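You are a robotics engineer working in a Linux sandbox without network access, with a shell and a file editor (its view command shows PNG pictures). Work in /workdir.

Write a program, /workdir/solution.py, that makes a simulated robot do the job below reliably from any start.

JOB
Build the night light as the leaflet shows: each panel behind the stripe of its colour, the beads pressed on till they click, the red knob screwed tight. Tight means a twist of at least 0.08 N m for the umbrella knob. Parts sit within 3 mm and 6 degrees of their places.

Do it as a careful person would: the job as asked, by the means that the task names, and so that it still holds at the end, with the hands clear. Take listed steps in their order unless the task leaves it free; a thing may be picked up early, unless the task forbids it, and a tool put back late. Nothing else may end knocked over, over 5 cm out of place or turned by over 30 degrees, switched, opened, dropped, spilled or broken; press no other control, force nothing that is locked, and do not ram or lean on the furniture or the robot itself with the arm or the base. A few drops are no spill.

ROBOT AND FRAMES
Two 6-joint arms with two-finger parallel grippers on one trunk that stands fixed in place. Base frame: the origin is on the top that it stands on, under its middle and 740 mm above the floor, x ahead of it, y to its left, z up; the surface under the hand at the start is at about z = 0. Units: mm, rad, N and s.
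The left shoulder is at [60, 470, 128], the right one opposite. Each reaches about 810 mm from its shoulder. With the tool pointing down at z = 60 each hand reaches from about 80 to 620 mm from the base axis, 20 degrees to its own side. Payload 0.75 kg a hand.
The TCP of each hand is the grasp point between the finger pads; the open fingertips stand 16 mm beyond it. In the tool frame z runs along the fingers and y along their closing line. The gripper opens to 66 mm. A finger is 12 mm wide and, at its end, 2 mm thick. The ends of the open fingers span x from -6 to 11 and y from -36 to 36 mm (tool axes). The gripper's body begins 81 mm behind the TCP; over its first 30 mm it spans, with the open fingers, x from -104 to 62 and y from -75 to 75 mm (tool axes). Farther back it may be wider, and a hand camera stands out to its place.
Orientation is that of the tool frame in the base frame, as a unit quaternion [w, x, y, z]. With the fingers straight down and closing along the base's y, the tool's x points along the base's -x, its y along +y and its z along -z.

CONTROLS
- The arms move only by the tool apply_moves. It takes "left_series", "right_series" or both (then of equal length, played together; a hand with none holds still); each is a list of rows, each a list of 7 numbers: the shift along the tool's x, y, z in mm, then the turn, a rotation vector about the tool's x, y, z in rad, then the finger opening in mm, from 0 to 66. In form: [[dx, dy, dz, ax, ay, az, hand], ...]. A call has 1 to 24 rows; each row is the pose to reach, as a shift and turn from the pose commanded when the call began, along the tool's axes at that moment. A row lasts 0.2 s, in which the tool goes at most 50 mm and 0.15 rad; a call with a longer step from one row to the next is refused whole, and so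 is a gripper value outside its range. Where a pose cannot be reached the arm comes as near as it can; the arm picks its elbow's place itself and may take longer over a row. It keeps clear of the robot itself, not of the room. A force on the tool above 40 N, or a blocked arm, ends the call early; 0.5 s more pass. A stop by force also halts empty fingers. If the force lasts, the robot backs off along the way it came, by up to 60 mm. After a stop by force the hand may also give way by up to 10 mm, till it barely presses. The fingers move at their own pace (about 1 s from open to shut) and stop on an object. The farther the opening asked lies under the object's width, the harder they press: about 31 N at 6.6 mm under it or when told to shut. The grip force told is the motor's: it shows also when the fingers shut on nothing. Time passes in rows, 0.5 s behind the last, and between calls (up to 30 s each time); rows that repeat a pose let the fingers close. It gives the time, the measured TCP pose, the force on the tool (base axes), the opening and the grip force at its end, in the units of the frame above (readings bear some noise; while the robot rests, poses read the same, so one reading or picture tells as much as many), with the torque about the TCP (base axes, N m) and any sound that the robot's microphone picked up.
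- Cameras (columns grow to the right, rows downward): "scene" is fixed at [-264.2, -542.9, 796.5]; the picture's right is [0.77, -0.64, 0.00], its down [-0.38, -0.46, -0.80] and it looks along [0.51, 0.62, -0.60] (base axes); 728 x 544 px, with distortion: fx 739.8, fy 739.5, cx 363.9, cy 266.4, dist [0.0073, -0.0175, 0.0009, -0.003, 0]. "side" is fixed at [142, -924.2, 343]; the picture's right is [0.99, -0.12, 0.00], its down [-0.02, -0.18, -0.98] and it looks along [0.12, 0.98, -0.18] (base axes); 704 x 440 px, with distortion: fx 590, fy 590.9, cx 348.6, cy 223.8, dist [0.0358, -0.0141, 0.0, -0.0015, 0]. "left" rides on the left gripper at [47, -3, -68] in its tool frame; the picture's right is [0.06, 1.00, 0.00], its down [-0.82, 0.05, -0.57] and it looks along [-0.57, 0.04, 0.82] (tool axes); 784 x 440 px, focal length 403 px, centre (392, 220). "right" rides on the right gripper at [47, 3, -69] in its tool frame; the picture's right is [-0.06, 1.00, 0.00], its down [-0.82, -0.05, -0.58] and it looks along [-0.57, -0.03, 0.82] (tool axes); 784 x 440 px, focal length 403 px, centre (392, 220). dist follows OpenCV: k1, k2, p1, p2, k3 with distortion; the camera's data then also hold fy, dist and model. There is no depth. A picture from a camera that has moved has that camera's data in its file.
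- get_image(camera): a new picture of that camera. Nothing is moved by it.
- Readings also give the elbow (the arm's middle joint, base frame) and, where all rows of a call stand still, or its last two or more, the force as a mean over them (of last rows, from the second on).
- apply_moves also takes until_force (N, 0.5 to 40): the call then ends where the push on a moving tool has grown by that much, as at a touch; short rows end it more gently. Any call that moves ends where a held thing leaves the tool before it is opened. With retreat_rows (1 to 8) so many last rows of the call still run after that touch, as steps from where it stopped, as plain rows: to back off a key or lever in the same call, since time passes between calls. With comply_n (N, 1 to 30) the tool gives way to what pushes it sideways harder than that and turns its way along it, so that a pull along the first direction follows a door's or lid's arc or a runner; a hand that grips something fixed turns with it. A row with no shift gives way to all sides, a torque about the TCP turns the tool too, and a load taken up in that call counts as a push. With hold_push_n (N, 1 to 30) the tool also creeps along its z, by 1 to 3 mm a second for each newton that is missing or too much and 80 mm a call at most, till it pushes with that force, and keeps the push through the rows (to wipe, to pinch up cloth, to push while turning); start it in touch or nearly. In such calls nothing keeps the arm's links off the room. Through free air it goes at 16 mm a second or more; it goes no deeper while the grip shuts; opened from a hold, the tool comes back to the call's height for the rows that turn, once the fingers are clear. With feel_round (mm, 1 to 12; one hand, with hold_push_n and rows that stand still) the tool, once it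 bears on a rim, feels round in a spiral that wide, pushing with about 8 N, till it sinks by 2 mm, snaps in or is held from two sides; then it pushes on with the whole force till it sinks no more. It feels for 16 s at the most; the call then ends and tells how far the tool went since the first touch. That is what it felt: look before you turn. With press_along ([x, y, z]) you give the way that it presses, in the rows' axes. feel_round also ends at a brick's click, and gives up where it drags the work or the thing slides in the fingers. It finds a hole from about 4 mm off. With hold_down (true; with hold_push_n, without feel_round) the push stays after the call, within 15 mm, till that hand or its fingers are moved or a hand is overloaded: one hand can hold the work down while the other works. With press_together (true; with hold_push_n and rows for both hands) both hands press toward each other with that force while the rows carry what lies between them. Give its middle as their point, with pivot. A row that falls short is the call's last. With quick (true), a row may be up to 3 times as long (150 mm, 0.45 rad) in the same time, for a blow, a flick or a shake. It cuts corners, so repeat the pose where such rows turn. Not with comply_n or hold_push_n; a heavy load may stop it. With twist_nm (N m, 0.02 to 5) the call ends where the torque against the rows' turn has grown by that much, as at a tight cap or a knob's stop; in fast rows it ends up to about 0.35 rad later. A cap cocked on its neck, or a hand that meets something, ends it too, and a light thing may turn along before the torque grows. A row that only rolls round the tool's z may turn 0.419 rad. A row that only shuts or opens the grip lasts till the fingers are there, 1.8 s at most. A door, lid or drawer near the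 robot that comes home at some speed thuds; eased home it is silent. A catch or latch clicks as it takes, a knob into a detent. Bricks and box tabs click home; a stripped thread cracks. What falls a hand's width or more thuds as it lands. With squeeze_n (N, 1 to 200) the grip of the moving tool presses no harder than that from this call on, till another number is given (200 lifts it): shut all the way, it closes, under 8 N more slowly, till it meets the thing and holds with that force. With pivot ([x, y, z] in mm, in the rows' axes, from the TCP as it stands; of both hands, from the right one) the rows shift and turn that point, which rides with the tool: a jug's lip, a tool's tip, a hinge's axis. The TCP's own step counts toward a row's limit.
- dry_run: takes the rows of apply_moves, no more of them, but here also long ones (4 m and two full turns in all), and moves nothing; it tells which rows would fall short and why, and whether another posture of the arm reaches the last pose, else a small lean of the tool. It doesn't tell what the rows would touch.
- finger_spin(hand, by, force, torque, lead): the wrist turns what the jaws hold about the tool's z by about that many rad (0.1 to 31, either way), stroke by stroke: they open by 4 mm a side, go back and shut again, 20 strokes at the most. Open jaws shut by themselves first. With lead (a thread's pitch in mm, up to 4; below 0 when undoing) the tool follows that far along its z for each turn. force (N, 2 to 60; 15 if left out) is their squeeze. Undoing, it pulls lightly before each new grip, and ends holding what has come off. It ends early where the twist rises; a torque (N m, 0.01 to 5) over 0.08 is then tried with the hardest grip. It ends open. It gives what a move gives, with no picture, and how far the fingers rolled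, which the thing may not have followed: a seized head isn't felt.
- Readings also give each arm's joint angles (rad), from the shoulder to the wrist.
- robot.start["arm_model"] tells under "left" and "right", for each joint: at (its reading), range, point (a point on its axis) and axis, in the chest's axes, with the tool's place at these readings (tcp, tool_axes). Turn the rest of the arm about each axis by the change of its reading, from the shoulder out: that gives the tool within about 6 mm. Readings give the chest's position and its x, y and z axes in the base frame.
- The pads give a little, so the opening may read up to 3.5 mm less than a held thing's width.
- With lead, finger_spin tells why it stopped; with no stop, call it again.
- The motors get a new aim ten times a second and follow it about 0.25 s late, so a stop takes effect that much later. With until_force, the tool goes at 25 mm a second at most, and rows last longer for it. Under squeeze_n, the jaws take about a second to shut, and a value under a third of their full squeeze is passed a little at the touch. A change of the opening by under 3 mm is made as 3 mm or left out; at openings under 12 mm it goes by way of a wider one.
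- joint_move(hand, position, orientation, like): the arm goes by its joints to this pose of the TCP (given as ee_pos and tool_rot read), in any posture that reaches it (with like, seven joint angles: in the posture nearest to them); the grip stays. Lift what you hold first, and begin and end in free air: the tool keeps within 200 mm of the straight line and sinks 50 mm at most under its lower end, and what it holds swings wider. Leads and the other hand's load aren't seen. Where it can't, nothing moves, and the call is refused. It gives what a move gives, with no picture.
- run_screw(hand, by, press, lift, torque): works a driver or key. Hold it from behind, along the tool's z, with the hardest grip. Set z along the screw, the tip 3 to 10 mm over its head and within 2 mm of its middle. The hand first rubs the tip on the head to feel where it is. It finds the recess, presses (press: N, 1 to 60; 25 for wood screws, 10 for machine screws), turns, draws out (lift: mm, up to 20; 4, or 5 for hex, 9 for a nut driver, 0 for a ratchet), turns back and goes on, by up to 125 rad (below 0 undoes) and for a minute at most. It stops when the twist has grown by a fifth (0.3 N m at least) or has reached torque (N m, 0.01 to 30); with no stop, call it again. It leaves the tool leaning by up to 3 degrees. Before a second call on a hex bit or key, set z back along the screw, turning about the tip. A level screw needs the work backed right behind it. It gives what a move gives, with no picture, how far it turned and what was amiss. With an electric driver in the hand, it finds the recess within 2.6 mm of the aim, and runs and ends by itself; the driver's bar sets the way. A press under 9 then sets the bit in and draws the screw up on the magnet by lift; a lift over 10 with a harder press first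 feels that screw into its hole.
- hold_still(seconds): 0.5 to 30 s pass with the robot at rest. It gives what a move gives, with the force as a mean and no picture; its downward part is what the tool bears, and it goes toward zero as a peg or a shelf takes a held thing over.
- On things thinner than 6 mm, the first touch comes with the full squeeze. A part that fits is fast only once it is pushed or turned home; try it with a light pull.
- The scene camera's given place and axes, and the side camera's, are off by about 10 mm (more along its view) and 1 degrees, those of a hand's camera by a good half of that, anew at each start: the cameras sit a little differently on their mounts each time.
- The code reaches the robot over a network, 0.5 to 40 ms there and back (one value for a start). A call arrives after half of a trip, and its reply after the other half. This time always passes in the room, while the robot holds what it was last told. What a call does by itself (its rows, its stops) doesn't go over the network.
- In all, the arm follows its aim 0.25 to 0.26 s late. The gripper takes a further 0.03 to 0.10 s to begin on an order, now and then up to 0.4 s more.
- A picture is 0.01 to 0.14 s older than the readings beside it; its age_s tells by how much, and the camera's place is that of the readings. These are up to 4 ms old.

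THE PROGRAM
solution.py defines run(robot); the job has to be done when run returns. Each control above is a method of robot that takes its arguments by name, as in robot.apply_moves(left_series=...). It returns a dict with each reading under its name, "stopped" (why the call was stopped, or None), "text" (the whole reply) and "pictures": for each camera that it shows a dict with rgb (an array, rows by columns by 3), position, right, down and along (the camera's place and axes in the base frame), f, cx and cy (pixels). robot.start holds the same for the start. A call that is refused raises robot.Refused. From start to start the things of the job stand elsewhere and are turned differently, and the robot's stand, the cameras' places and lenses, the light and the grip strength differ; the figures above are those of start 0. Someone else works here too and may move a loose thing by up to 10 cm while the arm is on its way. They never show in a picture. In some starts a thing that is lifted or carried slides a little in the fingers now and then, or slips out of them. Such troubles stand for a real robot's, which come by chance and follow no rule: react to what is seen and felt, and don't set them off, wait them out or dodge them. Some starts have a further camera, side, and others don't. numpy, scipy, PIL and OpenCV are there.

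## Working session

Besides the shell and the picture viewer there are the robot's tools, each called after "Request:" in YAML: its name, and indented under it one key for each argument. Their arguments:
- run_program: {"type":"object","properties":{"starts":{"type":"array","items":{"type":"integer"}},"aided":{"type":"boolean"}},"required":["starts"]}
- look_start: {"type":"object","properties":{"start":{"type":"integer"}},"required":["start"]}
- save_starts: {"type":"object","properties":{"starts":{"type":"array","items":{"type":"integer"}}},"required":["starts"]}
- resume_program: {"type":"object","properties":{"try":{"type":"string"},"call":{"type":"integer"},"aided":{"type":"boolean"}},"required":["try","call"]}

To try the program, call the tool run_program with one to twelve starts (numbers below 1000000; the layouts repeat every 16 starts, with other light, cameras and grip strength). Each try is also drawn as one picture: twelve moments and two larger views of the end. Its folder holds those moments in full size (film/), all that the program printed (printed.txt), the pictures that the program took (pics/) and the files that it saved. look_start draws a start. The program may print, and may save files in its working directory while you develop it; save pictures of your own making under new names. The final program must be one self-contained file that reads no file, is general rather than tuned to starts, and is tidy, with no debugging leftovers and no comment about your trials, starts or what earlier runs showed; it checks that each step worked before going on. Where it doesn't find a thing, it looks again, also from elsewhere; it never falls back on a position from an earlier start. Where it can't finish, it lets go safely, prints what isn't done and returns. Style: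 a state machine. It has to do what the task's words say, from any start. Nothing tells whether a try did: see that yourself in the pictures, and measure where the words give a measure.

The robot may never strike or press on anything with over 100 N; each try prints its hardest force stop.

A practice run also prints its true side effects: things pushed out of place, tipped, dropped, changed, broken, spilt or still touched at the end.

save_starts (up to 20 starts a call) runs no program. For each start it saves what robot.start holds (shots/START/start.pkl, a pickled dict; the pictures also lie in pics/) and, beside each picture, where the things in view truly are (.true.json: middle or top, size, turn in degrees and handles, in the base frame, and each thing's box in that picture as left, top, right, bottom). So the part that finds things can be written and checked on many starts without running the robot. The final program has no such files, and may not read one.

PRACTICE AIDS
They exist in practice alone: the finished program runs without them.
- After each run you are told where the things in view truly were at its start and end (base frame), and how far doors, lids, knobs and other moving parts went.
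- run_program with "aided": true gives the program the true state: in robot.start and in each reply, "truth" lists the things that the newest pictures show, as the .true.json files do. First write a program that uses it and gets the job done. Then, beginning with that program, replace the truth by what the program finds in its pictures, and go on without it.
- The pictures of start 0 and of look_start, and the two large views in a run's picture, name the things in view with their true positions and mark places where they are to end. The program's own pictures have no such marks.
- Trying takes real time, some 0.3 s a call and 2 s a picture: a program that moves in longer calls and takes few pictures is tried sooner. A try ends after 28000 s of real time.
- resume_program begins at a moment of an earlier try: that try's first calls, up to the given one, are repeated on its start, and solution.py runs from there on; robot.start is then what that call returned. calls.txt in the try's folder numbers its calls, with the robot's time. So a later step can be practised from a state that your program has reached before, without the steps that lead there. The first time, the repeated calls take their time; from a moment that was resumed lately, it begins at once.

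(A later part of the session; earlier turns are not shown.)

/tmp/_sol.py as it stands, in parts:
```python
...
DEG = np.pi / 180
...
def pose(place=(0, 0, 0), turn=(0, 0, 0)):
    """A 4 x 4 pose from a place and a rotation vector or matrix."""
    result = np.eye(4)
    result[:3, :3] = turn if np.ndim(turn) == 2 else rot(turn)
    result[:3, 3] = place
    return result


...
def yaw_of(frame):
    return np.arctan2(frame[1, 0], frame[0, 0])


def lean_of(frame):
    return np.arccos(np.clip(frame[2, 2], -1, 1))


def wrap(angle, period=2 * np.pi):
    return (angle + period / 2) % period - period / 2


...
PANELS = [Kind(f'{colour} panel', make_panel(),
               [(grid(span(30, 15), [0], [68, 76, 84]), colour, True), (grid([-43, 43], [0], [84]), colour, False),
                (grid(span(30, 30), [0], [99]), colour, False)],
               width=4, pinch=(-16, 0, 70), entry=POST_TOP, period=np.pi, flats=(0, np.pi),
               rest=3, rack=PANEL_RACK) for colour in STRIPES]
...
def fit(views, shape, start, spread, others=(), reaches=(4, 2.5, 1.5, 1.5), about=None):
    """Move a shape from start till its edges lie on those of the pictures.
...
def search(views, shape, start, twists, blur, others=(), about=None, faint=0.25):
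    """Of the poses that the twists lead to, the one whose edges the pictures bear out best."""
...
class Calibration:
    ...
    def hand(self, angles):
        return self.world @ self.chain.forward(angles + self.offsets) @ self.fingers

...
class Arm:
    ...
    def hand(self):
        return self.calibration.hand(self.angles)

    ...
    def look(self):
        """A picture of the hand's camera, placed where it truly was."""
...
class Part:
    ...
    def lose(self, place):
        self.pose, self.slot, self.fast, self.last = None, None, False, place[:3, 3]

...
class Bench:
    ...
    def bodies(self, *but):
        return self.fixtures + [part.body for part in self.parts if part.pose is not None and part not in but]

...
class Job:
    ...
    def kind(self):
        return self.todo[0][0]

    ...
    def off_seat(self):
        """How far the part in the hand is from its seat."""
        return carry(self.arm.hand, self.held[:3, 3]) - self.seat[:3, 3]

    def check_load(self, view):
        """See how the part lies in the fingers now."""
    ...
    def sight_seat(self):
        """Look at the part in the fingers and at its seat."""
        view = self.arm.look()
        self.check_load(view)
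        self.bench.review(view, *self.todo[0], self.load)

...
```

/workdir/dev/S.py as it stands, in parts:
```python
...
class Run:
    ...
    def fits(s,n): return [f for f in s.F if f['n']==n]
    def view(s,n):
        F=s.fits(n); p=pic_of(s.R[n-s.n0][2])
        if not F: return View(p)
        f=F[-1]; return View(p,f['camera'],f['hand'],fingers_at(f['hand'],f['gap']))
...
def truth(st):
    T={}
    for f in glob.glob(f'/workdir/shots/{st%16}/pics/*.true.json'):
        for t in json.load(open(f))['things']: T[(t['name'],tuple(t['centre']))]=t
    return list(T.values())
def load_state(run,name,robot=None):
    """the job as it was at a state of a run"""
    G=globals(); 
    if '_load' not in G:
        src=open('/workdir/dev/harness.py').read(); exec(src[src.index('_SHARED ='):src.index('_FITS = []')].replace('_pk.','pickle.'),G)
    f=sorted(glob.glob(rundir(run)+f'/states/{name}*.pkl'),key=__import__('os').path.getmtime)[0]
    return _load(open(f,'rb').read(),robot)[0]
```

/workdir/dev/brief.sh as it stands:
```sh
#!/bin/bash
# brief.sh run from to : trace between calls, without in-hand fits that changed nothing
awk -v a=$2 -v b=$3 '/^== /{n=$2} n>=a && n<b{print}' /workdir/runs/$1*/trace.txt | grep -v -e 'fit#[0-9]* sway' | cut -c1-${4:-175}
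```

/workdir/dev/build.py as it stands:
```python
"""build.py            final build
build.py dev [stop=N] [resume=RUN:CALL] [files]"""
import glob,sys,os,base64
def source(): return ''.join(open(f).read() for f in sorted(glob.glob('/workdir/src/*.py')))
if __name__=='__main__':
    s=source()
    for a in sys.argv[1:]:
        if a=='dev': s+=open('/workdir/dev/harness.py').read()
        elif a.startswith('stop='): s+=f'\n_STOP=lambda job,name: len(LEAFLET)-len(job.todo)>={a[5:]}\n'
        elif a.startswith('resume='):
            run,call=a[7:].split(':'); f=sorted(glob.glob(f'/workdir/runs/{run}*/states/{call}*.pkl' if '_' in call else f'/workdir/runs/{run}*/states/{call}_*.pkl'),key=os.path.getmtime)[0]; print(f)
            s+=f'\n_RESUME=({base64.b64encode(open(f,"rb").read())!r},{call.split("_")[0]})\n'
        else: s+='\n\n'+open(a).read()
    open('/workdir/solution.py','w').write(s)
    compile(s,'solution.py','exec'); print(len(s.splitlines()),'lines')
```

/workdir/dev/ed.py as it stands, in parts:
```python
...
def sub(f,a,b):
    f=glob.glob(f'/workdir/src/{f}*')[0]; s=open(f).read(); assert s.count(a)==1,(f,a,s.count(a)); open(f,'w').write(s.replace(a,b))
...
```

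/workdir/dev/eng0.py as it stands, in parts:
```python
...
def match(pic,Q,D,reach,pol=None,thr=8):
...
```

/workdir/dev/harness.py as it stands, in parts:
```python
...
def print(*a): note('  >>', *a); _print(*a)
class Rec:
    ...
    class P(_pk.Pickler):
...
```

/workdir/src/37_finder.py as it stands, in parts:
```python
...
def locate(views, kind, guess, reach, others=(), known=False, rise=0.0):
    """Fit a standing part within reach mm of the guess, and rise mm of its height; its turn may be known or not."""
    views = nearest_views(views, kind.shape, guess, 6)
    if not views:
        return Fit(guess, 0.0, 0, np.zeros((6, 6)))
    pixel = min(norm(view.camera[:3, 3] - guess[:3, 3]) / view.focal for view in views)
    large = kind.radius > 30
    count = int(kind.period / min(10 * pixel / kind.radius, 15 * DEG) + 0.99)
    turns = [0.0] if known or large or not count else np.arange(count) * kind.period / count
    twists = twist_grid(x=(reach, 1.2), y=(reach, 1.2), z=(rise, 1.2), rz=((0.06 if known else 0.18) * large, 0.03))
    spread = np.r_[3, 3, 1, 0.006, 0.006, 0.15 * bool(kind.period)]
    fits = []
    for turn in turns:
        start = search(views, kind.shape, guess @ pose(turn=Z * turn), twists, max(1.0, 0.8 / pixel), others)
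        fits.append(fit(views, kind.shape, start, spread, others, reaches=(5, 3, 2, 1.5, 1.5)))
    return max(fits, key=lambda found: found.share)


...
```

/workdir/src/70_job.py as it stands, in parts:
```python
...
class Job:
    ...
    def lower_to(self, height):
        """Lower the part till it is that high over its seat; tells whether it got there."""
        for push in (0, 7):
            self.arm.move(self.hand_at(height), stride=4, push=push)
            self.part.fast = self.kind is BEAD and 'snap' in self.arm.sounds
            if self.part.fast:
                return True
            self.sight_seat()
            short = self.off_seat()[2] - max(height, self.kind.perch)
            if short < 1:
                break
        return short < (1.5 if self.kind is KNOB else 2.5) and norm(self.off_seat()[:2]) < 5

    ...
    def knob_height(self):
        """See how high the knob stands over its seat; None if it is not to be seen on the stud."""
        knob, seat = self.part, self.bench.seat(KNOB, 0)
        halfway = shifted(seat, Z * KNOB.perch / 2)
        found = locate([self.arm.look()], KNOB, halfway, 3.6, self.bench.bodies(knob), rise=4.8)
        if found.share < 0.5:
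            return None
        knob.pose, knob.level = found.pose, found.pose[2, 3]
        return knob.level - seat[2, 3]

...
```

View /workdir/v/a.png

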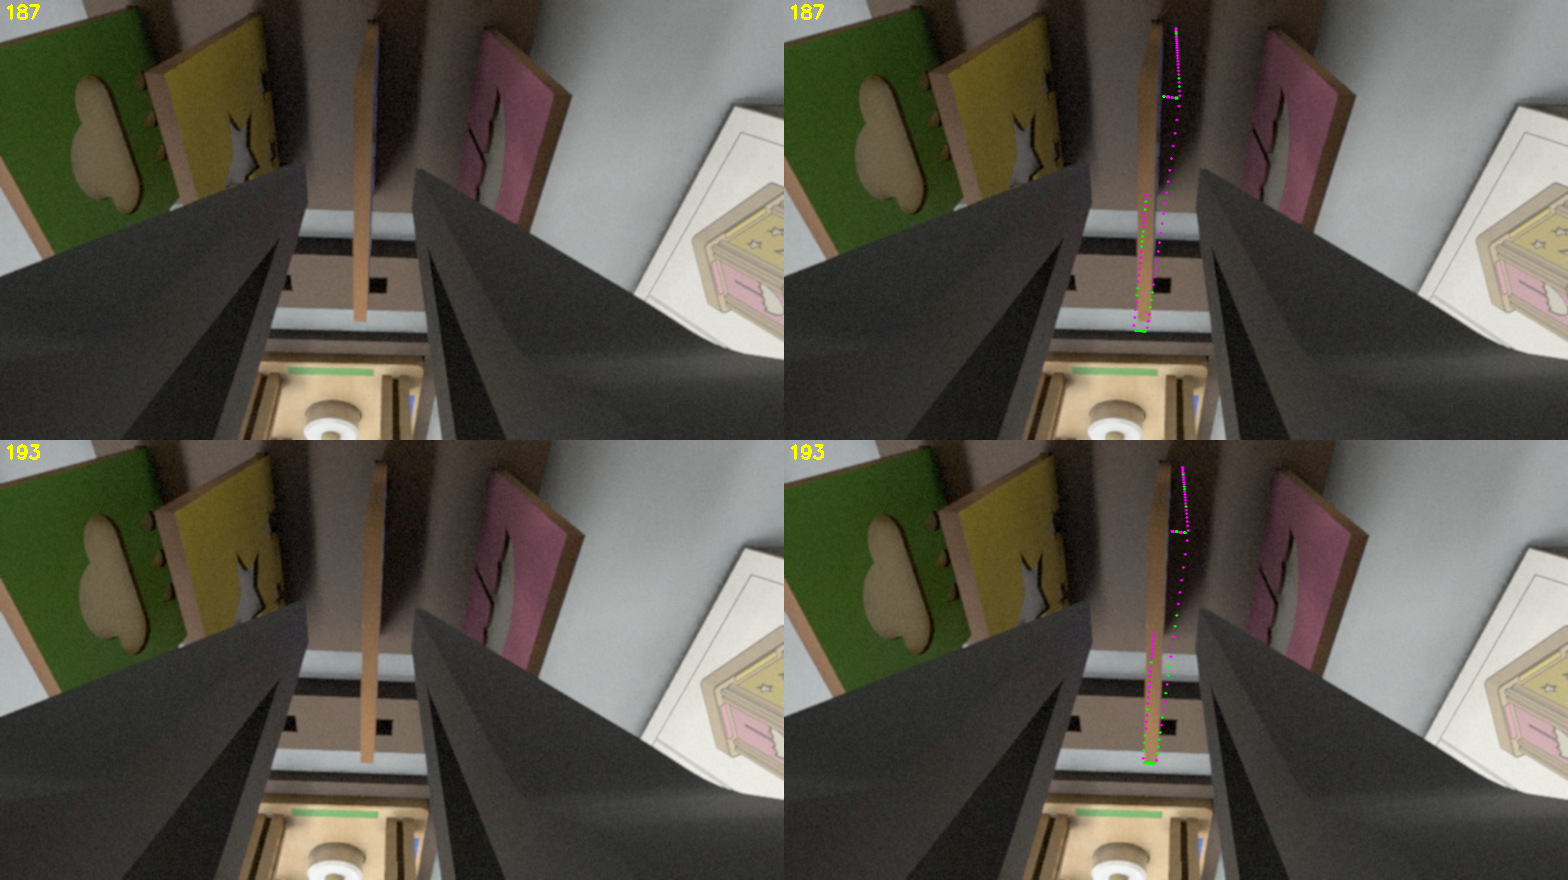

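```bash
cd /workdir/dev; bash brief.sh 028_start79 180 205
```

```text
== 183 t=216 real=418 inspect post 3
    fit#184 review other v1 s1.00 n142 [-0.17  0.13  0.17 -0.05 -0.04  0.06]
    fit#184 locate_over post v1 s0.75 n326 [ 0.26  0.32 -0.71  0.04  0.03  0.06]
    fit#184 locate_over post v1 s0.75 n326 [ 0.27  0.33 -0.81  0.04  0.04  0.06]
== 184 t=216 real=419 advance post 3
== 184 t=216 real=419 choose blue panel 0
== 184 t=216 real=419 approach blue panel 0
  move#185 travel x17 to [325.1 423.7 114.4] err [ 0.47  0.04  1.05  0.21 -0.26 -0.01] F [ 3.9 -1.2 -0.5] gap 23.2
    fit#187 locate blue panel v1 s0.39 n114 [ 0.76  1.37  1.56  0.42  0.27 -1.11]
== 187 t=222 real=423 choose blue panel 0
== 187 t=222 real=423 seek blue panel 0
  move#188 travel x18 to [427.2 407.7 172. ] err [ 0.11 -0.27 -0.68  0.02  0.05  0.07] F [-6.3  1.7 -1.6] gap 65.5
== 190 t=227 real=428 choose blue panel 0
== 190 t=227 real=428 approach blue panel 0
  move#191 travel x18 to [323.4 423.1 113.5] err [ 0.47  0.3   0.36  0.19  0.05 -0.04] F [ 4.6 -0.4  0.3] gap 23.2
    fit#193 locate blue panel v1 s0.43 n112 [-0.62  0.03 -0.5  -0.04 -0.1  -0.4 ]
== 193 t=233 real=433 choose blue panel 0
== 193 t=233 real=433 seek blue panel 0
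  move#194 travel x19 to [424.6 407.4 172. ] err [ 0.29 -0.56 -0.19 -0.07  0.05  0.31] F [-5.7  1.6 -2.2] gap 65.5
== 196 t=238 real=437 choose blue panel 0
== 196 t=238 real=437 approach blue panel 0
  move#197 travel x18 to [324.1 423.6 113.9] err [ 0.61  0.03 -0.19  0.24 -0.06 -0.12] F [5.  0.  0.4] gap 22.5
    fit#199 locate blue panel v1 s0.39 n114 [-0.12  0.48  1.86 -0.15  0.2  -0.74]
== 199 t=244 real=441 choose blue panel 0
== 199 t=244 real=441 seek blue panel 0
  move#200 travel x19 to [425.2 407.8 172. ] err [ 0.18 -0.18  0.04  0.03 -0.18  0.13] F [-6.   1.  -2.3] gap 65.8
== 202 t=250 real=445 choose blue panel 0
== 202 t=250 real=445 approach blue panel 0
  move#203 travel x18 to [323.7 423.3 113.6] err [ 1.52  0.51  0.69  0.1   0.05 -0.19] F [ 5.7 -0.5  0.6] gap 23.1
    fit#205 locate blue panel v1 s0.40 n112 [-0.27 -0.03 -0.05 -0.12 -0.05 -0.57]
```

```bash
cd /workdir/dev; cat > t45.py <<'E'
from S import *
for t in truth(79):
    if 'panel' in t['name']: print(t)
r=Run('028_start79')
for n in (187,193,199,205):
    for f in r.fits(n): print(n,f['name'],f['start'][:3,3],yaw_of(f['start'])/DEG,'->',f['pose'][:3,3],yaw_of(f['pose'])/DEG)
for s in ('184_approach','190_approach','196_approach'):
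    j=load_state('028_start79',s)
    print(s,[(p.kind.name,p.pose[:3,3],round(yaw_of(p.pose)/DEG,1),round(lean_of(p.pose)/DEG,1)) for p in j.bench.parts if p.kind in PANELS and p.pose is not None], len(j.bench.fixtures))
E
OMP_NUM_THREADS=1 python3 t45.py; grep -E "^== " ../runs/028_start79/trace.txt | awk '$2>280 && $2<330' ; grep "fit#.*blue" ../runs/028_start79/trace.txt | head -40
```

```text
{'name': 'side panel', 'centre': [321.0, 410.0, 48.0], 'size': [73.0, 4.0, 89.0], 'yaw': -90.0, 'tilt': 0, 'foot_top_z': [3.0, 92.0], 'box': [402, 10, 522, 48]}
{'name': 'side panel', 'centre': [237.0, 410.0, 48.0], 'size': [73.0, 4.0, 89.0], 'yaw': -90.0, 'tilt': 0, 'foot_top_z': [3.0, 92.0]}
{'name': 'side panel', 'centre': [363.0, 410.0, 48.0], 'size': [73.0, 4.0, 89.0], 'yaw': -90.0, 'tilt': 0, 'foot_top_z': [3.0, 92.0], 'box': [398, 67, 506, 113]}
{'name': 'side panel', 'centre': [279.0, 410.0, 48.0], 'size': [73.0, 4.0, 89.0], 'yaw': -90.0, 'tilt': 0, 'foot_top_z': [3.0, 92.0]}
187 blue panel [328.29 407.32   2.45] 86.63280882338083 -> [326.95 408.17   4.  ] 85.52568771408721
193 blue panel [326.89 409.51   1.47] 86.6647531751873 -> [326.83 408.89   0.97] 86.26726434234443
199 blue panel [327.52 407.34   1.87] 86.74389254555653 -> [327.04 407.25   3.73] 86.00302175240036
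205 blue panel [327.16 409.61   1.57] 86.73035588491639 -> [327.17 409.34   1.51] 86.16216599182125
184_approach [('blue panel', array([325.88, 410.92,   2.43]), np.float64(90.1), np.float64(0.4)), ('green panel', array([241.05, 410.5 ,   2.3 ]), np.float64(90.0), np.float64(0.3)), ('yellow panel', array([283.21, 410.8 ,   2.27]), np.float64(90.1), np.float64(0.2)), ('pink panel', array([367.52, 410.73,   2.65]), np.float64(89.6), np.float64(0.4))] 11
190_approach [('blue panel', array([323.29, 410.7 ,   1.48]), np.float64(90.1), np.float64(0.1)), ('green panel', array([241.05, 410.5 ,   2.3 ]), np.float64(90.0), np.float64(0.3)), ('yellow panel', array([283.21, 410.8 ,   2.27]), np.float64(90.1), np.float64(0.2)), ('pink panel', array([367.52, 410.73,   2.65]), np.float64(89.6), np.float64(0.4))] 12
196_approach [('blue panel', array([323.91, 410.93,   1.88]), np.float64(90.2), np.float64(0.1)), ('green panel', array([241.05, 410.5 ,   2.3 ]), np.float64(90.0), np.float64(0.3)), ('yellow panel', array([283.21, 410.8 ,   2.27]), np.float64(90.1), np.float64(0.2)), ('pink panel', array([367.52, 410.73,   2.65]), np.float64(89.6), np.float64(0.4))] 13
== 283 t=401 real=573 choose blue panel 0
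== 283 t=401 real=573 seek blue panel 0
== 286 t=407 real=578 choose blue panel 0
== 286 t=407 real=578 approach blue panel 0
== 289 t=412 real=583 choose blue panel 0
== 289 t=412 real=583 seek blue panel 0
== 292 t=418 real=587 choose blue panel 0
== 292 t=418 real=587 approach blue panel 0
== 295 t=424 real=593 take blue panel 0
== 303 t=428 real=600 bring blue panel 0
== 306 t=433 real=607 line_up blue panel 0
== 309 t=436 real=610 insert blue panel 0
== 322 t=448 real=633 inspect blue panel 0
== 323 t=448 real=636 advance blue panel 0
== 323 t=448 real=636 choose green panel 1
== 323 t=448 real=636 approach green panel 1
== 326 t=452 real=642 choose green panel 1
== 326 t=452 real=642 seek green panel 1
== 329 t=458 real=647 choose green panel 1
== 329 t=458 real=647 approach green panel 1
    fit#187 locate blue panel v1 s0.39 n114 [ 0.76  1.37  1.56  0.42  0.27 -1.11]
    fit#193 locate blue panel v1 s0.43 n112 [-0.62  0.03 -0.5  -0.04 -0.1  -0.4 ]
    fit#199 locate blue panel v1 s0.39 n114 [-0.12  0.48  1.86 -0.15  0.2  -0.74]
    fit#205 locate blue panel v1 s0.40 n112 [-0.27 -0.03 -0.05 -0.12 -0.05 -0.57]
    fit#211 locate blue panel v1 s0.35 n112 [-0.37  0.47 -0.09  0.13  0.01 -0.83]
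    fit#217 locate blue panel v1 s0.32 n112 [ 0.14  0.5  -0.07  0.05 -0.02 -0.39]
    fit#223 locate blue panel v1 s0.35 n113 [ 0.38  0.63  2.07  0.13  0.3  -0.36]
    fit#229 locate blue panel v1 s0.36 n112 [-0.77  0.12  0.99 -0.09  0.06 -1.22]
    fit#235 locate blue panel v1 s0.38 n112 [-0.16  0.5   1.66  0.16  0.24 -0.24]
    fit#241 locate blue panel v1 s0.34 n112 [-0.18  0.06  0.66 -0.08  0.07 -1.37]
    fit#247 locate blue panel v1 s0.39 n114 [ 0.8   0.61  1.9  -0.01  0.26 -0.8 ]
    fit#253 locate blue panel v1 s0.45 n112 [-1.04  0.25  0.02 -0.16 -0.05 -0.24]
    fit#259 locate blue panel v1 s0.44 n112 [-0.14  0.53  1.75  0.44  0.3  -0.85]
    fit#265 locate blue panel v1 s0.31 n112 [-1.64  0.17  0.12  0.06 -0.03 -0.93]
    fit#271 locate blue panel v1 s0.36 n114 [ 0.37  0.35  2.07 -0.07  0.25 -0.83]
    fit#277 locate blue panel v1 s0.42 n112 [-0.12  0.19 -0.14  0.03 -0.04 -0.54]
    fit#283 locate blue panel v1 s0.35 n112 [-1.11  0.49  0.43  0.13  0.05 -0.33]
    fit#289 locate blue panel v1 s0.40 n112 [ 0.77 -0.09  0.85 -0.22  0.07 -0.71]
    fit#295 locate blue panel v1 s0.88 n136 [ 0.1   0.38  0.32  0.01 -0.25 -0.17]
    fit#297 refit blue panel v1 s0.96 n114 [ 0.92 -0.05  1.31  0.08  0.19  0.04]
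    fit#299 refit blue panel v1 s0.96 n112 [-0.23 -0.08 -0.33  0.03 -0.08 -0.01]
    fit#301 locate_held blue panel v1 s0.85 n100 [ 0.03  0.01  0.02 -0.99 -0.03 -0.02]
    fit#301 locate_held blue panel v1 s0.92 n100 [ 0.02  0.02 -0.17 -0.99 -0.25 -0.07]
    fit#303 locate_held blue panel v1 s0.72 n140 [ 0.09  0.05  0.06  0.64  0.03 -0.09]
    fit#303 locate_held blue panel v1 s0.83 n140 [ 0.07  0.04  0.2   0.65  0.11 -0.09]
    fit#303 locate_held blue panel v1 s0.90 n140 [ 0.32  0.08 -0.1   0.65  0.34 -0.04]
    fit#306 locate_held blue panel v1 s0.91 n141 [-0.06  0.05 -0.02  0.32 -0.11  0.02]
    fit#306 locate_held blue panel v1 s0.92 n141 [-0.06  0.05 -0.03  0.34 -0.14  0.02]
    fit#309 locate_held blue panel v1 s0.94 n141 [-0.01 -0.01  0.06  0.13 -0.03  0.04]
    fit#309 locate_held blue panel v1 s0.94 n141 [-0.06 -0.02  0.17  0.15 -0.06  0.03]
    fit#311 locate_held blue panel v1 s0.95 n114 [0.01 0.   0.06 0.03 0.08 0.01]
    fit#311 locate_held blue panel v1 s0.96 n113 [-0.01 -0.    0.14  0.02  0.12  0.01]
    fit#313 locate_held blue panel v1 s0.96 n113 [-0.01 -0.01  0.02  0.05  0.04 -0.01]
    fit#313 locate_held blue panel v1 s0.95 n113 [-0.01 -0.01  0.02  0.05  0.06 -0.01]
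    fit#315 locate_held blue panel v1 s0.96 n106 [ 0.   -0.01  0.04 -0.02  0.05 -0.02]
    fit#315 locate_held blue panel v1 s0.94 n108 [-0.    0.03 -0.41  0.05 -0.35 -0.08]
    fit#317 locate_held blue panel v1 s0.97 n93 [ 0.   -0.02  0.01  0.03  0.02 -0.07]
    fit#317 locate_held blue panel v1 s0.97 n93 [-0.   -0.02  0.03  0.03  0.03 -0.07]
    fit#319 locate_held blue panel v1 s1.00 n41 [-0.    0.12 -0.01  0.09 -0.01 -0.06]
    fit#319 locate_held blue panel v1 s0.98 n41 [-0.03  0.24 -0.52 -0.06 -0.23 -0.09]
```

```bash
cd /workdir/dev; cat > t46.py <<'E'
from S import *
import re,os
def direct(v,kind,guess,others):
    spread = np.r_[3, 3, 1, 0.006, 0.006, 0.15 * bool(kind.period)]
    return fit([v], kind.shape, guess, spread, others, reaches=(5, 3, 2, 1.5, 1.5)), fit([v], kind.shape, guess, spread, others, reaches=(10, 6, 3, 2, 1.5, 1.5))
for d in sorted(glob.glob('/workdir/runs/'+sys.argv[1]+'*')):
    name=os.path.basename(d); r=None
    L=open(d+'/trace.txt').read().splitlines(); st=None
    for l in L:
        if l.startswith('== '): st=l.split()
        m=re.match(r'\s+fit#(\d+) locate (.*) v1 s([\d.]+) n(\d+)',l)
        if m and st[4]=='approach' and float(m[3])<0.8:
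            r=r or Run(name); j=load_state(name,f'{st[1]}_approach'); v=r.view(int(m[1]))
            a,b=direct(v,j.kind,j.part.pose,j.bench.bodies(j.part))
            print(name,m[1],m[2],'was',m[3],m[4],'| direct %.2f %d'%(a.share,a.count),(a.pose[:3,3]-j.part.pose[:3,3]).round(1),'| wide %.2f'%b.share,(b.pose[:3,3]-j.part.pose[:3,3]).round(1))
E
export OMP_NUM_THREADS=1 OPENBLAS_NUM_THREADS=1; python3 t46.py 028 > /tmp/a.txt & python3 t46.py 025 > /tmp/b.txt; wait; grep -v -e post -e bead /tmp/a.txt /tmp/b.txt | cut -c12-; grep -c -e post /tmp/a.txt; grep -e post -e bead /tmp/a.txt /tmp/b.txt | awk '$5<0.62' | cut -c12-
```

```text
028_start73 222 green panel was 0.76 98 | direct 0.76 98 [ 0.5 -0.6 -0.3] | wide 0.75 [ 0.5 -0.6 -0.3]
028_start74 257 yellow panel was 0.70 119 | direct 0.83 120 [ 0.7 -0.  -0.2] | wide 0.70 [0.6 1.1 1.2]
028_start74 508 knob was 0.79 308 | direct 0.78 308 [-1.2 -0.8 -2. ] | wide 0.79 [-1.2 -0.8 -2. ]
028_start79 187 blue panel was 0.39 114 | direct 0.84 112 [-0.6 -0.5 -0.5] | wide 0.84 [-0.6 -0.5 -0.5]
028_start79 193 blue panel was 0.43 112 | direct 0.88 112 [ 1.3 -1.   0.1] | wide 0.87 [ 1.5 -0.2  0.6]
028_start79 199 blue panel was 0.39 114 | direct 0.49 112 [ 0.7 -0.4  1. ] | wide 0.80 [ 1.6 -0.4  1. ]
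028_start79 205 blue panel was 0.40 112 | direct 0.49 112 [ 0.7 -0.8  0.5] | wide 0.84 [ 1.6 -0.3  0.9]
028_start79 211 blue panel was 0.35 112 | direct 0.49 111 [ 0.5 -0.2  1.1] | wide 0.85 [ 1.5 -0.5  0.7]
028_start79 217 blue panel was 0.32 112 | direct 0.56 112 [ 0.9 -0.5  0.3] | wide 0.84 [ 1.5 -0.5  0.4]
028_start79 223 blue panel was 0.35 113 | direct 0.48 111 [0.8 0.2 1.4] | wide 0.84 [ 1.7 -0.2  0.9]
028_start79 229 blue panel was 0.36 112 | direct 0.56 112 [1.  0.1 1.5] | wide 0.83 [1.7 0.1 1.5]
028_start79 235 blue panel was 0.38 112 | direct 0.50 112 [0.3 0.1 1.4] | wide 0.84 [2.1 0.4 1.6]
028_start79 241 blue panel was 0.34 112 | direct 0.67 112 [ 1.6 -0.2  0.5] | wide 0.84 [ 1.4 -1.2  2.5]
028_start79 247 blue panel was 0.39 114 | direct 0.80 111 [1.5 0.6 1.5] | wide 0.84 [1.5 0.5 1.4]
028_start79 253 blue panel was 0.45 112 | direct 0.61 111 [0.9 0.8 1.2] | wide 0.85 [1.6 0.  0.4]
028_start79 259 blue panel was 0.44 112 | direct 0.32 112 [-0.4 -0.7  1. ] | wide 0.87 [ 2.  -0.3  1.2]
028_start79 265 blue panel was 0.31 112 | direct 0.29 112 [-0.1 -0.7  0.6] | wide 0.88 [1.8 0.3 1.4]
028_start79 271 blue panel was 0.36 114 | direct 0.79 112 [ 1.1 -1.2 -0.1] | wide 0.92 [ 1.2 -0.4  0.6]
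028_start79 277 blue panel was 0.42 112 | direct 0.59 111 [0.6 1.  2. ] | wide 0.88 [1.8 1.1 2. ]
028_start79 283 blue panel was 0.35 112 | direct 0.21 112 [-0.1 -1.2  0.1] | wide 0.86 [ 1.8 -0.1  1. ]
028_start79 289 blue panel was 0.40 112 | direct 0.58 111 [0.4 0.4 1.6] | wide 0.83 [1.6 0.3 1.4]
028_start79 326 green panel was 0.36 112 | direct 0.91 112 [ 0.1 -0.8 -0.2] | wide 0.96 [ 0.1 -0.8 -0.3]
028_start79 332 green panel was 0.35 112 | direct 0.84 136 [ 1.  -0.4  0.3] | wide 0.83 [1.  0.2 1. ]
028_start79 378 yellow panel was 0.45 112 | direct 0.90 112 [-0.2 -0.6 -0.1] | wide 0.95 [-0.2 -0.6 -0.1]
028_start79 384 yellow panel was 0.69 130 | direct 0.45 112 [-0.1 -0.1  0.6] | wide 0.77 [ 1.5 -0.1  0.6]
028_start79 619 knob was 0.70 290 | direct 0.27 289 [-0.5  0.5  1.2] | wide 0.28 [-0.5  0.6  1.3]
028_start79 637 knob was 0.75 309 | direct 0.75 309 [-0.4  0.2 -1.3] | wide 0.75 [-0.4  0.2 -1.3]
028_start80 276 yellow panel was 0.79 107 | direct 0.79 107 [ 0.6 -0.3  0.5] | wide 0.79 [0.2 1.7 2.6]
028_start82 238 green panel was 0.73 112 | direct 0.91 106 [-0.1  0.1  0.5] | wide 0.87 [-0.1 -0.2  3.7]
028_start82 443 roof was 0.03 243 | direct 0.00 241 [0. 0. 0.] | wide 0.01 [-2.9 -1.  -0.1]
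028_start84 218 green panel was 0.71 99 | direct 0.80 99 [0.5 0.8 0.6] | wide 0.72 [ 0.4 -1.7  1.1]
028_start84 249 yellow panel was 0.72 108 | direct 0.95 96 [ 0.5  0.  -0.1] | wide 0.92 [ 0.4 -0.2  4.2]
025_start61 285 pink panel was 0.78 98 | direct 0.93 99 [ 0.5 -0.9  0.1] | wide 0.93 [ 0.5 -0.9  0.1]
025_start61 508 knob was 0.73 308 | direct 0.73 308 [ 0.5 -1.5 -2.9] | wide 0.72 [ 0.5 -1.5 -2.9]
025_start63 574 knob was 0.76 278 | direct 0.21 271 [0.1 0.2 0.9] | wide 0.24 [0.2 0.9 2.3]
025_start65 242 yellow panel was 0.69 114 | direct 0.82 114 [0.1 0.8 1.4] | wide 0.82 [0.1 0.8 1.3]
025_start65 286 pink panel was 0.79 112 | direct 0.91 112 [ 0.4 -0.7  0.1] | wide 0.91 [ 0.4 -0.7  0.1]
025_start65 511 knob was 0.78 308 | direct 0.78 308 [-1.2 -0.3 -2.5] | wide 0.78 [-1.2 -0.3 -2.5]
025_start66 207 green panel was 0.39 104 | direct 0.88 103 [0.6 0.2 0.2] | wide 0.88 [0.6 0.2 0.2]
025_start68 229 green panel was 0.74 98 | direct 0.91 94 [ 0.2 -0.4 -0.2] | wide 0.89 [ 0.3 -0.4  4. ]
025_start68 269 yellow panel was 0.68 100 | direct 0.95 94 [ 0.2 -0.3  0.1] | wide 0.87 [ 0.2 -0.3  4.6]
025_start68 303 pink panel was 0.68 99 | direct 0.94 95 [-0.  -0.4 -0. ] | wide 0.91 [-0.4 -0.4  3.5]
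025_start69 310 roof was 0.12 275 | direct 0.08 293 [ 2.8 -2.3 -0.9] | wide 0.07 [ 2.9 -2.3 -0.7]
025_start72 269 pink panel was 0.78 135 | direct 0.96 133 [-0.4  0.1 -0.1] | wide 0.96 [-0.4  0.1 -0.1]
19
028_start74 430 bead was 0.00 68 | direct 0.00 68 [0. 0. 0.] | wide 0.00 [0. 0. 0.]
025_start61 436 bead was 0.60 60 | direct 0.60 60 [0.5 0.1 0.5] | wide 0.52 [0.3 0.  0.1]
025_start65 433 bead was 0.18 68 | direct 0.16 68 [0.3 0.6 0. ] | wide 0.19 [ 0.4  0.6 -0.1]
```

```bash
cd /workdir/dev; bash brief.sh 028_start82 285 330 190 | grep -v locate_held
```

```text
== 285 t=302 real=509 bring yellow panel 2
  move#286 travel x13 to [252.9 224.1 217.7] err [-0.03 -0.03 -0.59  0.12  0.05 -0.23] F [0.2 0.6 2.2] gap 2.9 off [ -0.04   0.14 120.44]
    fit#288 review other v1 s0.93 n183 [ 0.25  0.64  0.31  0.06 -0.23  0.17]
== 288 t=308 real=515 line_up yellow panel 2
  move#289 line_up x4 to [252.6 223.8 194.6] err [ 0.77 -0.59 -0.   -0.04 -0.17 -0.11] F [-0.3 -0.6  2.3] gap 2.9 off [ 1.03 -0.64 97.99]
  move#290 line_up x2 to [252.6 223.8 189.1] err [ 0.18  0.08 -0.38  0.04 -0.08 -0.15] F [ 0.2 -0.7  4.1] gap 2.9 off [ 0.32  0.14 92.13]
    fit#291 review other v1 s0.90 n210 [ 0.41  0.53 -0.01  0.04 -0.23 -0.03]
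  move#292 line_up x1 to [252.4 223.8 194.3] err [ 0.65 -0.06 -0.15  0.13 -0.06 -0.06] F [-0.4 -0.4 -3.1] gap 2.9 off [ 0.74  0.11 97.88]
  move#293 line_up x2 to [252.4 223.8 188.8] err [ 0.26 -0.82  0.99 -0.12 -0.14 -0.1 ] F [ 1.4 -1.3  2.7] gap 2.9 off [ 0.47 -0.99 93.46]
    fit#294 review other v1 s0.91 n224 [ 0.64  0.43  0.03  0.06 -0.2  -0.03]
  move#295 line_up x1 to [252.5 223.6 194.3] err [ 0.37 -0.59  0.24 -0.03 -0.07 -0.02] F [-0.2  0.6 -3.2] gap 2.9 off [ 0.48 -0.63 98.24]
  move#296 line_up x2 to [252.5 223.6 188.8] err [ 0.27 -0.22 -0.25 -0.03 -0.06 -0.07] F [ 0.7 -0.8  3.3] gap 2.9 off [ 0.38 -0.27 92.24]
    fit#297 review other v1 s0.90 n220 [-0.03  0.67 -0.    0.09 -0.21  0.01]
  move#298 line_up x1 to [252.5 223.6 194.3] err [ 0.51 -0.5   0.19  0.06 -0.   -0.2 ] F [ 0.1 -0.6 -3.8] gap 2.9 off [ 0.56 -0.42 98.2 ]
  move#299 line_up x2 to [252.5 223.6 188.8] err [ 0.91 -0.87  1.96 -0.11 -0.17 -0.07] F [ 1.5 -1.9  2. ] gap 2.9 off [ 1.16 -1.02 94.43]
    fit#300 review other v1 s0.92 n224 [ 0.16  0.7   0.05  0.14 -0.24  0.03]
== 300 t=315 real=525 insert yellow panel 2
  move#301 lower_to x3 to [252.6 223.6 182.3] err [ 1.86 -1.64  4.22 -0.59 -0.46 -0.14] F [ 2.2 -1.8 13.4] gap 2.9 off [ 2.53 -2.46 90.08]
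    fit#302 review other v1 s0.91 n236 [ 0.1   0.85 -0.23  0.55  0.3   0.2 ]
  move#303 lower_to7 x2 to [253.6 222.5 182.4] err [ 0.85 -0.19  4.02 -0.51 -0.37 -0.34] F [ 1.6 -0.2 15.9] gap 2.9 off [ 1.44 -0.9  89.9 ]
    fit#304 review other v1 s0.91 n238 [-0.18  0.65 -0.14  0.37  0.35  0.03]
  move#305 insert x2 to [255.  221.1 194.7] err [-0.05  0.45  1.47  0.09  0.01 -0.07] F [-0.7  0.6 -2.7] gap 2.9 off [ 2.19 -1.79 99.49]
== 305 t=319 real=532 line_up yellow panel 2
  move#306 line_up x1 to [253.5 222.8 194.6] err [-0.42  0.97 -1.48  0.13  0.11  0.16] F [ 0.5 -1.4  0.4] gap 2.9 off [-0.62  1.15 96.55]
  move#307 line_up x2 to [253.5 222.8 189.1] err [-0.32  0.72 -0.26  0.29  0.28  0.13] F [ 0.2 -0.2  2.8] gap 2.9 off [-0.74  1.12 92.32]
    fit#308 review other v1 s0.87 n211 [ 0.49  0.3  -0.16  0.04 -0.17 -0.2 ]
  move#309 line_up x1 to [252.5 223.7 194.2] err [-0.   -0.69 -0.21  0.1   0.1  -0.12] F [ 0.1  0.4 -3.8] gap 2.9 off [-0.11 -0.55 97.81]
  move#310 line_up x2 to [252.5 223.7 188.7] err [-0.89  0.27  0.2   0.1   0.1  -0.16] F [ 4.2 -4.4  1.9] gap 2.9 off [-1.    0.4  92.72]
    fit#311 review other v1 s0.85 n209 [ 0.2   0.09  0.01  0.01 -0.21  0.  ]
  move#312 line_up x1 to [252.6 223.8 194.3] err [-0.46  0.09 -1.1  -0.17 -0.12 -0.11] F [ 0.7 -2.  -4.3] gap 2.9 off [-0.27 -0.14 96.87]
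  move#313 line_up x2 to [252.6 223.8 188.8] err [ 0.41  0.26 -0.64  0.07  0.13  0.18] F [-0.3  0.   2.7] gap 2.9 off [ 0.19  0.36 91.88]
    fit#314 review other v1 s0.89 n206 [ 0.43  0.41  0.02  0.01 -0.18  0.  ]
  move#315 line_up x2 to [252.5 223.6 194.4] err [-0.71 -0.32 -0.82 -0.09 -0.07 -0.11] F [-0.2 -1.  -4.3] gap 2.9 off [-0.59 -0.45 97.16]
  move#316 line_up x2 to [252.5 223.6 188.9] err [-0.03  0.74  0.01 -0.02 -0.15  0.18] F [ 0.9 -0.4  2.5] gap 2.9 off [ 0.13  0.71 92.51]
    fit#317 review other v1 s0.79 n187 [-0.    0.7   0.07  0.45 -0.2   0.07]
== 317 t=326 real=544 insert yellow panel 2
  move#318 lower_to x2 to [252.5 223.  182.4] err [-0.65 -0.46  0.15 -0.02 -0.17  0.23] F [ 0.  -0.1  1.9] gap 2.9 off [-0.48 -0.49 86.15]
    fit#319 review other v1 s0.94 n211 [ 0.06  1.52  0.27  0.85 -0.3   0.17]
  move#320 lower_to x2 to [252.5 221.9 176.5] err [-0.03  0.04 -0.07 -0.03 -0.15  0.09] F [ 0.7 -0.7  2. ] gap 2.9 off [ 0.16  0.01 79.92]
    fit#321 review other v1 s0.77 n228 [-0.05  0.78  0.2   0.89 -0.11  0.11]
  move#322 lower_to x3 to [252.7 222.  166.6] err [-0.44 -0.3   0.34 -0.03  0.17 -0.19] F [-0.3 -1.   2.5] gap 2.9 off [-0.63 -0.34 70.33]
    fit#323 review other v1 s0.71 n230 [ 0.5   0.1   0.    0.53 -0.23 -0.13]
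  move#324 lower_to7 x1 to [252.4 220.3 166.3] err [-0.13  1.27 -2.74  0.17  0.39  0.02] F [ 0.7 -0.5  2.5] gap 2.9 off [-0.67  1.51 67.3 ]
    fit#325 review other v1 s0.67 n232 [ 0.8   0.87  0.05  0.37 -0.2  -0.11]
  move#326 lower_to x7 to [252.6 220.3 136.4] err [ 0.1   1.2  -0.23 -0.04 -0.05  0.15] F [0.  0.3 2. ] gap 2.9 off [ 0.14  1.15 39.76]
    fit#327 review other v1 s0.49 n313 [ 0.45 -0.18  1.69  0.07 -0.15 -0.44]
  move#328 lower_to x11 to [252.6 220.3  95.4] err [ 1.23 -0.57  2.82 -0.26 -0.27 -0.08] F [-1.5  1.7 11.4] gap 2.9 off [ 1.61 -0.94  1.76]
    fit#329 review other v1 s0.30 n386 [-0.24  0.4  -0.68 -0.06  0.1   0.31]
  move#330 lower_to7 x2 to [252.5 220.5  94.2] err [-0.26 -0.53  2.8  -0.31 -0.27 -0.17] F [ 1.2 -3.4  8.4] gap 2.9 off [ 0.15 -0.96  1.73]
    fit#331 review other v1 s0.29 n404 [-0.14  0.19  0.12  0.19  0.06  0.03]
  move#332 insert x12 to [252.6 219.  192.7] err [ 0.06  1.66 -0.4  -0.05 -0.02 -0.15] F [ 0.4 -0.5 -4.1] gap 2.9 off [ 1.84  2.26 97.58]
```

```bash
cd /workdir/dev; cat > t47.py <<'E'
# panel: offsets at the end of line-up and after the first lowering, in the frame of the seat (x toward the hidden post)
from S import *
import re,os
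rows=[]
for d in sorted(sum([glob.glob('/workdir/runs/'+a+'*') for a in sys.argv[1:]],[])):
    name=os.path.basename(d); L=open(d+'/trace.txt').read().splitlines()
    for i,l in enumerate(L):
        if l.startswith('== ') and ' insert ' in l and 'panel' in l:
            try: j=load_state(name,f'{l.split()[1]}_insert')
            except Exception as e: continue
            seat=j.seat; P=j.arm.hand@j.held
            s=np.sign(seat[:3,0]@(P[:3,3]-j.arm.hand[:3,3])); ax=seat[:3,0]*s; ay=np.cross(Z,ax)
            o=j.off_seat(); yaw=wrap(yaw_of(P)-yaw_of(seat),np.pi)
            offs=[]
            for m in L[i+1:]:
                if m.startswith('== '): break
                q=re.search(r'lower_to x.*off \[(.*?)\]',m)
                if q: offs.append(np.array(q[1].split(),float))
            rv=[np.array(re.search(r'\[(.*?)\]',m)[1].split(),float) for m in L[i-4:i] if 'review' in m]
            rows.append([o@ax,o@ay,yaw*36.5,offs[0]@ax,offs[0]@ay])
            if abs(offs[0]@ay+yaw*36.5)>1.1: print(name,l.split()[1],l.split()[5],np.array(rows[-1]))
R=np.array(rows); print(len(R),R.mean(0),R.std(0)); print('corr',np.corrcoef(R.T).round(2))
E
export OMP_NUM_THREADS=1; python3 t47.py 024 025 028
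```

```text
024_start58 209 blue [-0.6   0.44  0.1   0.51  1.14]
024_start58 251 green [ 0.37 -1.12  0.    0.91 -2.1 ]
028_start82 300 yellow [-2.27 -1.62 -0.11 -2.46 -2.53]
153 [-0.08 -0.01 -0.02  0.03  0.  ] [0.55 0.44 0.1  0.52 0.54]
corr [[ 1.    0.12  0.13  0.38  0.11]
 [ 0.12  1.    0.07  0.03  0.29]
 [ 0.13  0.07  1.    0.21 -0.01]
 [ 0.38  0.03  0.21  1.    0.04]
 [ 0.11  0.29 -0.01  0.04  1.  ]]
```

```bash
cd /workdir/dev; cat ed.py; cat > /tmp/e.py <<'E'
from ed import *
sub('37','''    fits = []
    for turn in turns:
        start = search(views, kind.shape, guess @ pose(turn=Z * turn), twists, max(1.0, 0.8 / pixel), others)
        fits.append(fit(views, kind.shape, start, spread, others, reaches=(5, 3, 2, 1.5, 1.5)))
    return max(fits, key=lambda found: found.share)
''','''    near, wide = (5, 3, 2, 1.5, 1.5), (10, 6, 3, 2, 1.5, 1.5)
    starts = [(search(views, kind.shape, guess @ pose(turn=Z * turn), twists, max(1.0, 0.8 / pixel), others), near)
              for turn in turns]
    starts += [(guess, near), (guess, wide)] if known else []
    fits = [fit(views, kind.shape, start, spread, others, reaches) for start, reaches in starts]
    return max(fits, key=lambda found: found.share)
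''')
sub('70','''        if found.share < 0.5:
            part.lose(before)
            self.bench.discover''','''        if found.share < 0.5:
            part.lose(before)
            self.shunned.append(self.grasp)
            self.bench.discover''')
sub('70','''            self.sight_seat()
            short =''','''            if self.kind in PANELS:     # a panel sways its posts, and the hand must not go after them
                self.check_load(self.arm.look())
            else:
                self.sight_seat()
            short =''')
E
python3 /tmp/e.py 2>&1 || (cp /tmp/e.py . && python3 e.py && rm e.py); diff -r ../src ../keep/src_028
```

```text
import glob
def sub(f,a,b):
    f=glob.glob(f'/workdir/src/{f}*')[0]; s=open(f).read(); assert s.count(a)==1,(f,a,s.count(a)); open(f,'w').write(s.replace(a,b))
def between(f,a,b,new):
    f=glob.glob(f'/workdir/src/{f}*')[0]; s=open(f).read(); i=s.index(a); j=s.index(b,i+1) if b else len(s); open(f,'w').write(s[:i]+new+s[j:])
Traceback (most recent call last):
  File "/tmp/e.py", line 1, in <module>
    from ed import *
ModuleNotFoundError: No module named 'ed'
diff -r ../src/37_finder.py ../keep/src_028/37_finder.py
53,57c53,56
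<     near, wide = (5, 3, 2, 1.5, 1.5), (10, 6, 3, 2, 1.5, 1.5)
<     starts = [(search(views, kind.shape, guess @ pose(turn=Z * turn), twists, max(1.0, 0.8 / pixel), others), near)
<               for turn in turns]
<     starts += [(guess, near), (guess, wide)] if known else []
<     fits = [fit(views, kind.shape, start, spread, others, reaches) for start, reaches in starts]
---
>     fits = []
>     for turn in turns:
>         start = search(views, kind.shape, guess @ pose(turn=Z * turn), twists, max(1.0, 0.8 / pixel), others)
>         fits.append(fit(views, kind.shape, start, spread, others, reaches=(5, 3, 2, 1.5, 1.5)))
diff -r ../src/70_job.py ../keep/src_028/70_job.py
176,179c176
<             if self.kind in PANELS:     # a panel sways its posts, and the hand must not go after them
<                 self.check_load(self.arm.look())
<             else:
<                 self.sight_seat()
---
>             self.sight_seat()
289d285
<             self.shunned.append(self.grasp)
```

```bash
cd /workdir; cat dev/build.py; python3 dev/build.py dev stop=6 resume=028_start79:184_choose; tail -3 solution.py | cut -c1-200
```

```text
"""build.py            final build
build.py dev [stop=N] [resume=RUN:CALL] [files]"""
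import glob,sys,os,base64
def source(): return ''.join(open(f).read() for f in sorted(glob.glob('/workdir/src/*.py')))
if __name__=='__main__':
    s=source()
    for a in sys.argv[1:]:
        if a=='dev': s+=open('/workdir/dev/harness.py').read()
        elif a.startswith('stop='): s+=f'\n_STOP=lambda job,name: len(LEAFLET)-len(job.todo)>={a[5:]}\n'
        elif a.startswith('resume='):
            run,call=a[7:].split(':'); f=sorted(glob.glob(f'/workdir/runs/{run}*/states/{call}*.pkl' if '_' in call else f'/workdir/runs/{run}*/states/{call}_*.pkl'),key=os.path.getmtime)[0]; print(f)
            s+=f'\n_RESUME=({base64.b64encode(open(f,"rb").read())!r},{call.split("_")[0]})\n'
        else: s+='\n\n'+open(a).read()
    open('/workdir/solution.py','w').write(s)
    compile(s,'solution.py','exec'); print(len(s.splitlines()),'lines')
/workdir/runs/028_start79/states/184_choose.pkl
2055 lines
_STOP=lambda job,name: len(LEAFLET)-len(job.todo)>=6

_RESUME=(b'gAJYBQAAAGNsYXNzcQBYAwAAAEpvYnEBhnECUSmBcQN9cQQoWAUAAAByb2JvdHEFaAWFcQZRWAMAAABhcm1xB2gAWAMAAABBcm1xCIZxCVEpgXEKfXELKGgFaAZRWAQAAABzaWRlcQxYBAAAAGxlZnRxDVgFAAAAY2hhaW5xDmgAWAUAAABDaGFpbnEPh
```

```bash
cd /workdir; python3 dev/build.py dev stop=9 resume=028_start79:184_choose
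```

```text
/workdir/runs/028_start79/states/184_choose.pkl
2055 lines
```

Request:
resume_program:
  try: "runs/028_start79"
  call: 184

```text
start 79: the program ran to its end; ended at 336 s after 128 calls; force stops 0; side effects: none; picture: runs/029_start79/film.png
truly, at the start (base frame, mm): battery light middle [131.0, 175.0, 21.0], turned -53.0 degrees; corner post middle [222.0, 315.0, 64.0], turned -90.0 degrees; corner post middle [274.0, 315.0, 64.0], turned -90.0 degrees; corner post middle [326.0, 315.0, 64.0], turned -90.0 degrees; corner post middle [378.0, 315.0, 64.0], turned -90.0 degrees; side panel middle [321.0, 410.0, 48.0], turned -90.0 degrees; side panel middle [237.0, 410.0, 48.0], turned -90.0 degrees; side panel middle [363.0, 410.0, 48.0], turned -90.0 degrees; side panel middle [279.0, 410.0, 48.0], turned -90.0 degrees; roof plate middle [365.0, -27.0, 15.0], turned 67.0 degrees; cap bead middle [158.0, 304.0, 9.0], turned -77.0 degrees; cap bead middle [186.0, 249.0, 9.0], turned -109.0 degrees; cap bead middle [202.0, 165.0, 9.0], turned -96.0 degrees; cap bead middle [263.0, 81.0, 9.0], turned 7.0 degrees; umbrella knob middle [193.0, 65.0, 18.0], turned 151.0 degrees; paint case middle [310.0, -445.0, 26.0], turned -90.0 degrees
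truly, at the end (base frame, mm): battery light middle [299.0, 186.0, 26.0], turned -24.0 degrees; corner post middle [341.0, 228.0, 66.0], turned -90.0 degrees; corner post middle [257.0, 228.0, 66.0], turned -90.0 degrees; corner post middle [257.0, 144.0, 66.0], turned -90.0 degrees; corner post middle [342.0, 144.0, 66.0], turned -90.0 degrees; side panel middle [341.0, 185.0, 63.0], turned -90.0 degrees; side panel middle [299.0, 228.0, 63.0], turned 0.0 degrees; side panel middle [299.0, 144.0, 63.0], turned 0.0 degrees; side panel middle [257.0, 186.0, 63.0], turned -90.0 degrees; roof plate middle [365.0, -27.0, 15.0], turned 67.0 degrees; cap bead middle [158.0, 304.0, 9.0], turned -77.0 degrees; cap bead middle [186.0, 249.0, 9.0], turned -109.0 degrees; cap bead middle [202.0, 165.0, 9.0], turned -96.0 degrees; cap bead middle [263.0, 81.0, 9.0], turned 7.0 degrees; umbrella knob middle [193.0, 65.0, 18.0], turned 151.0 degrees; night light base middle [299.0, 186.0, 9.0], turned -90.0 degrees
left 6 calls 312 sim 336.0 real 148
```

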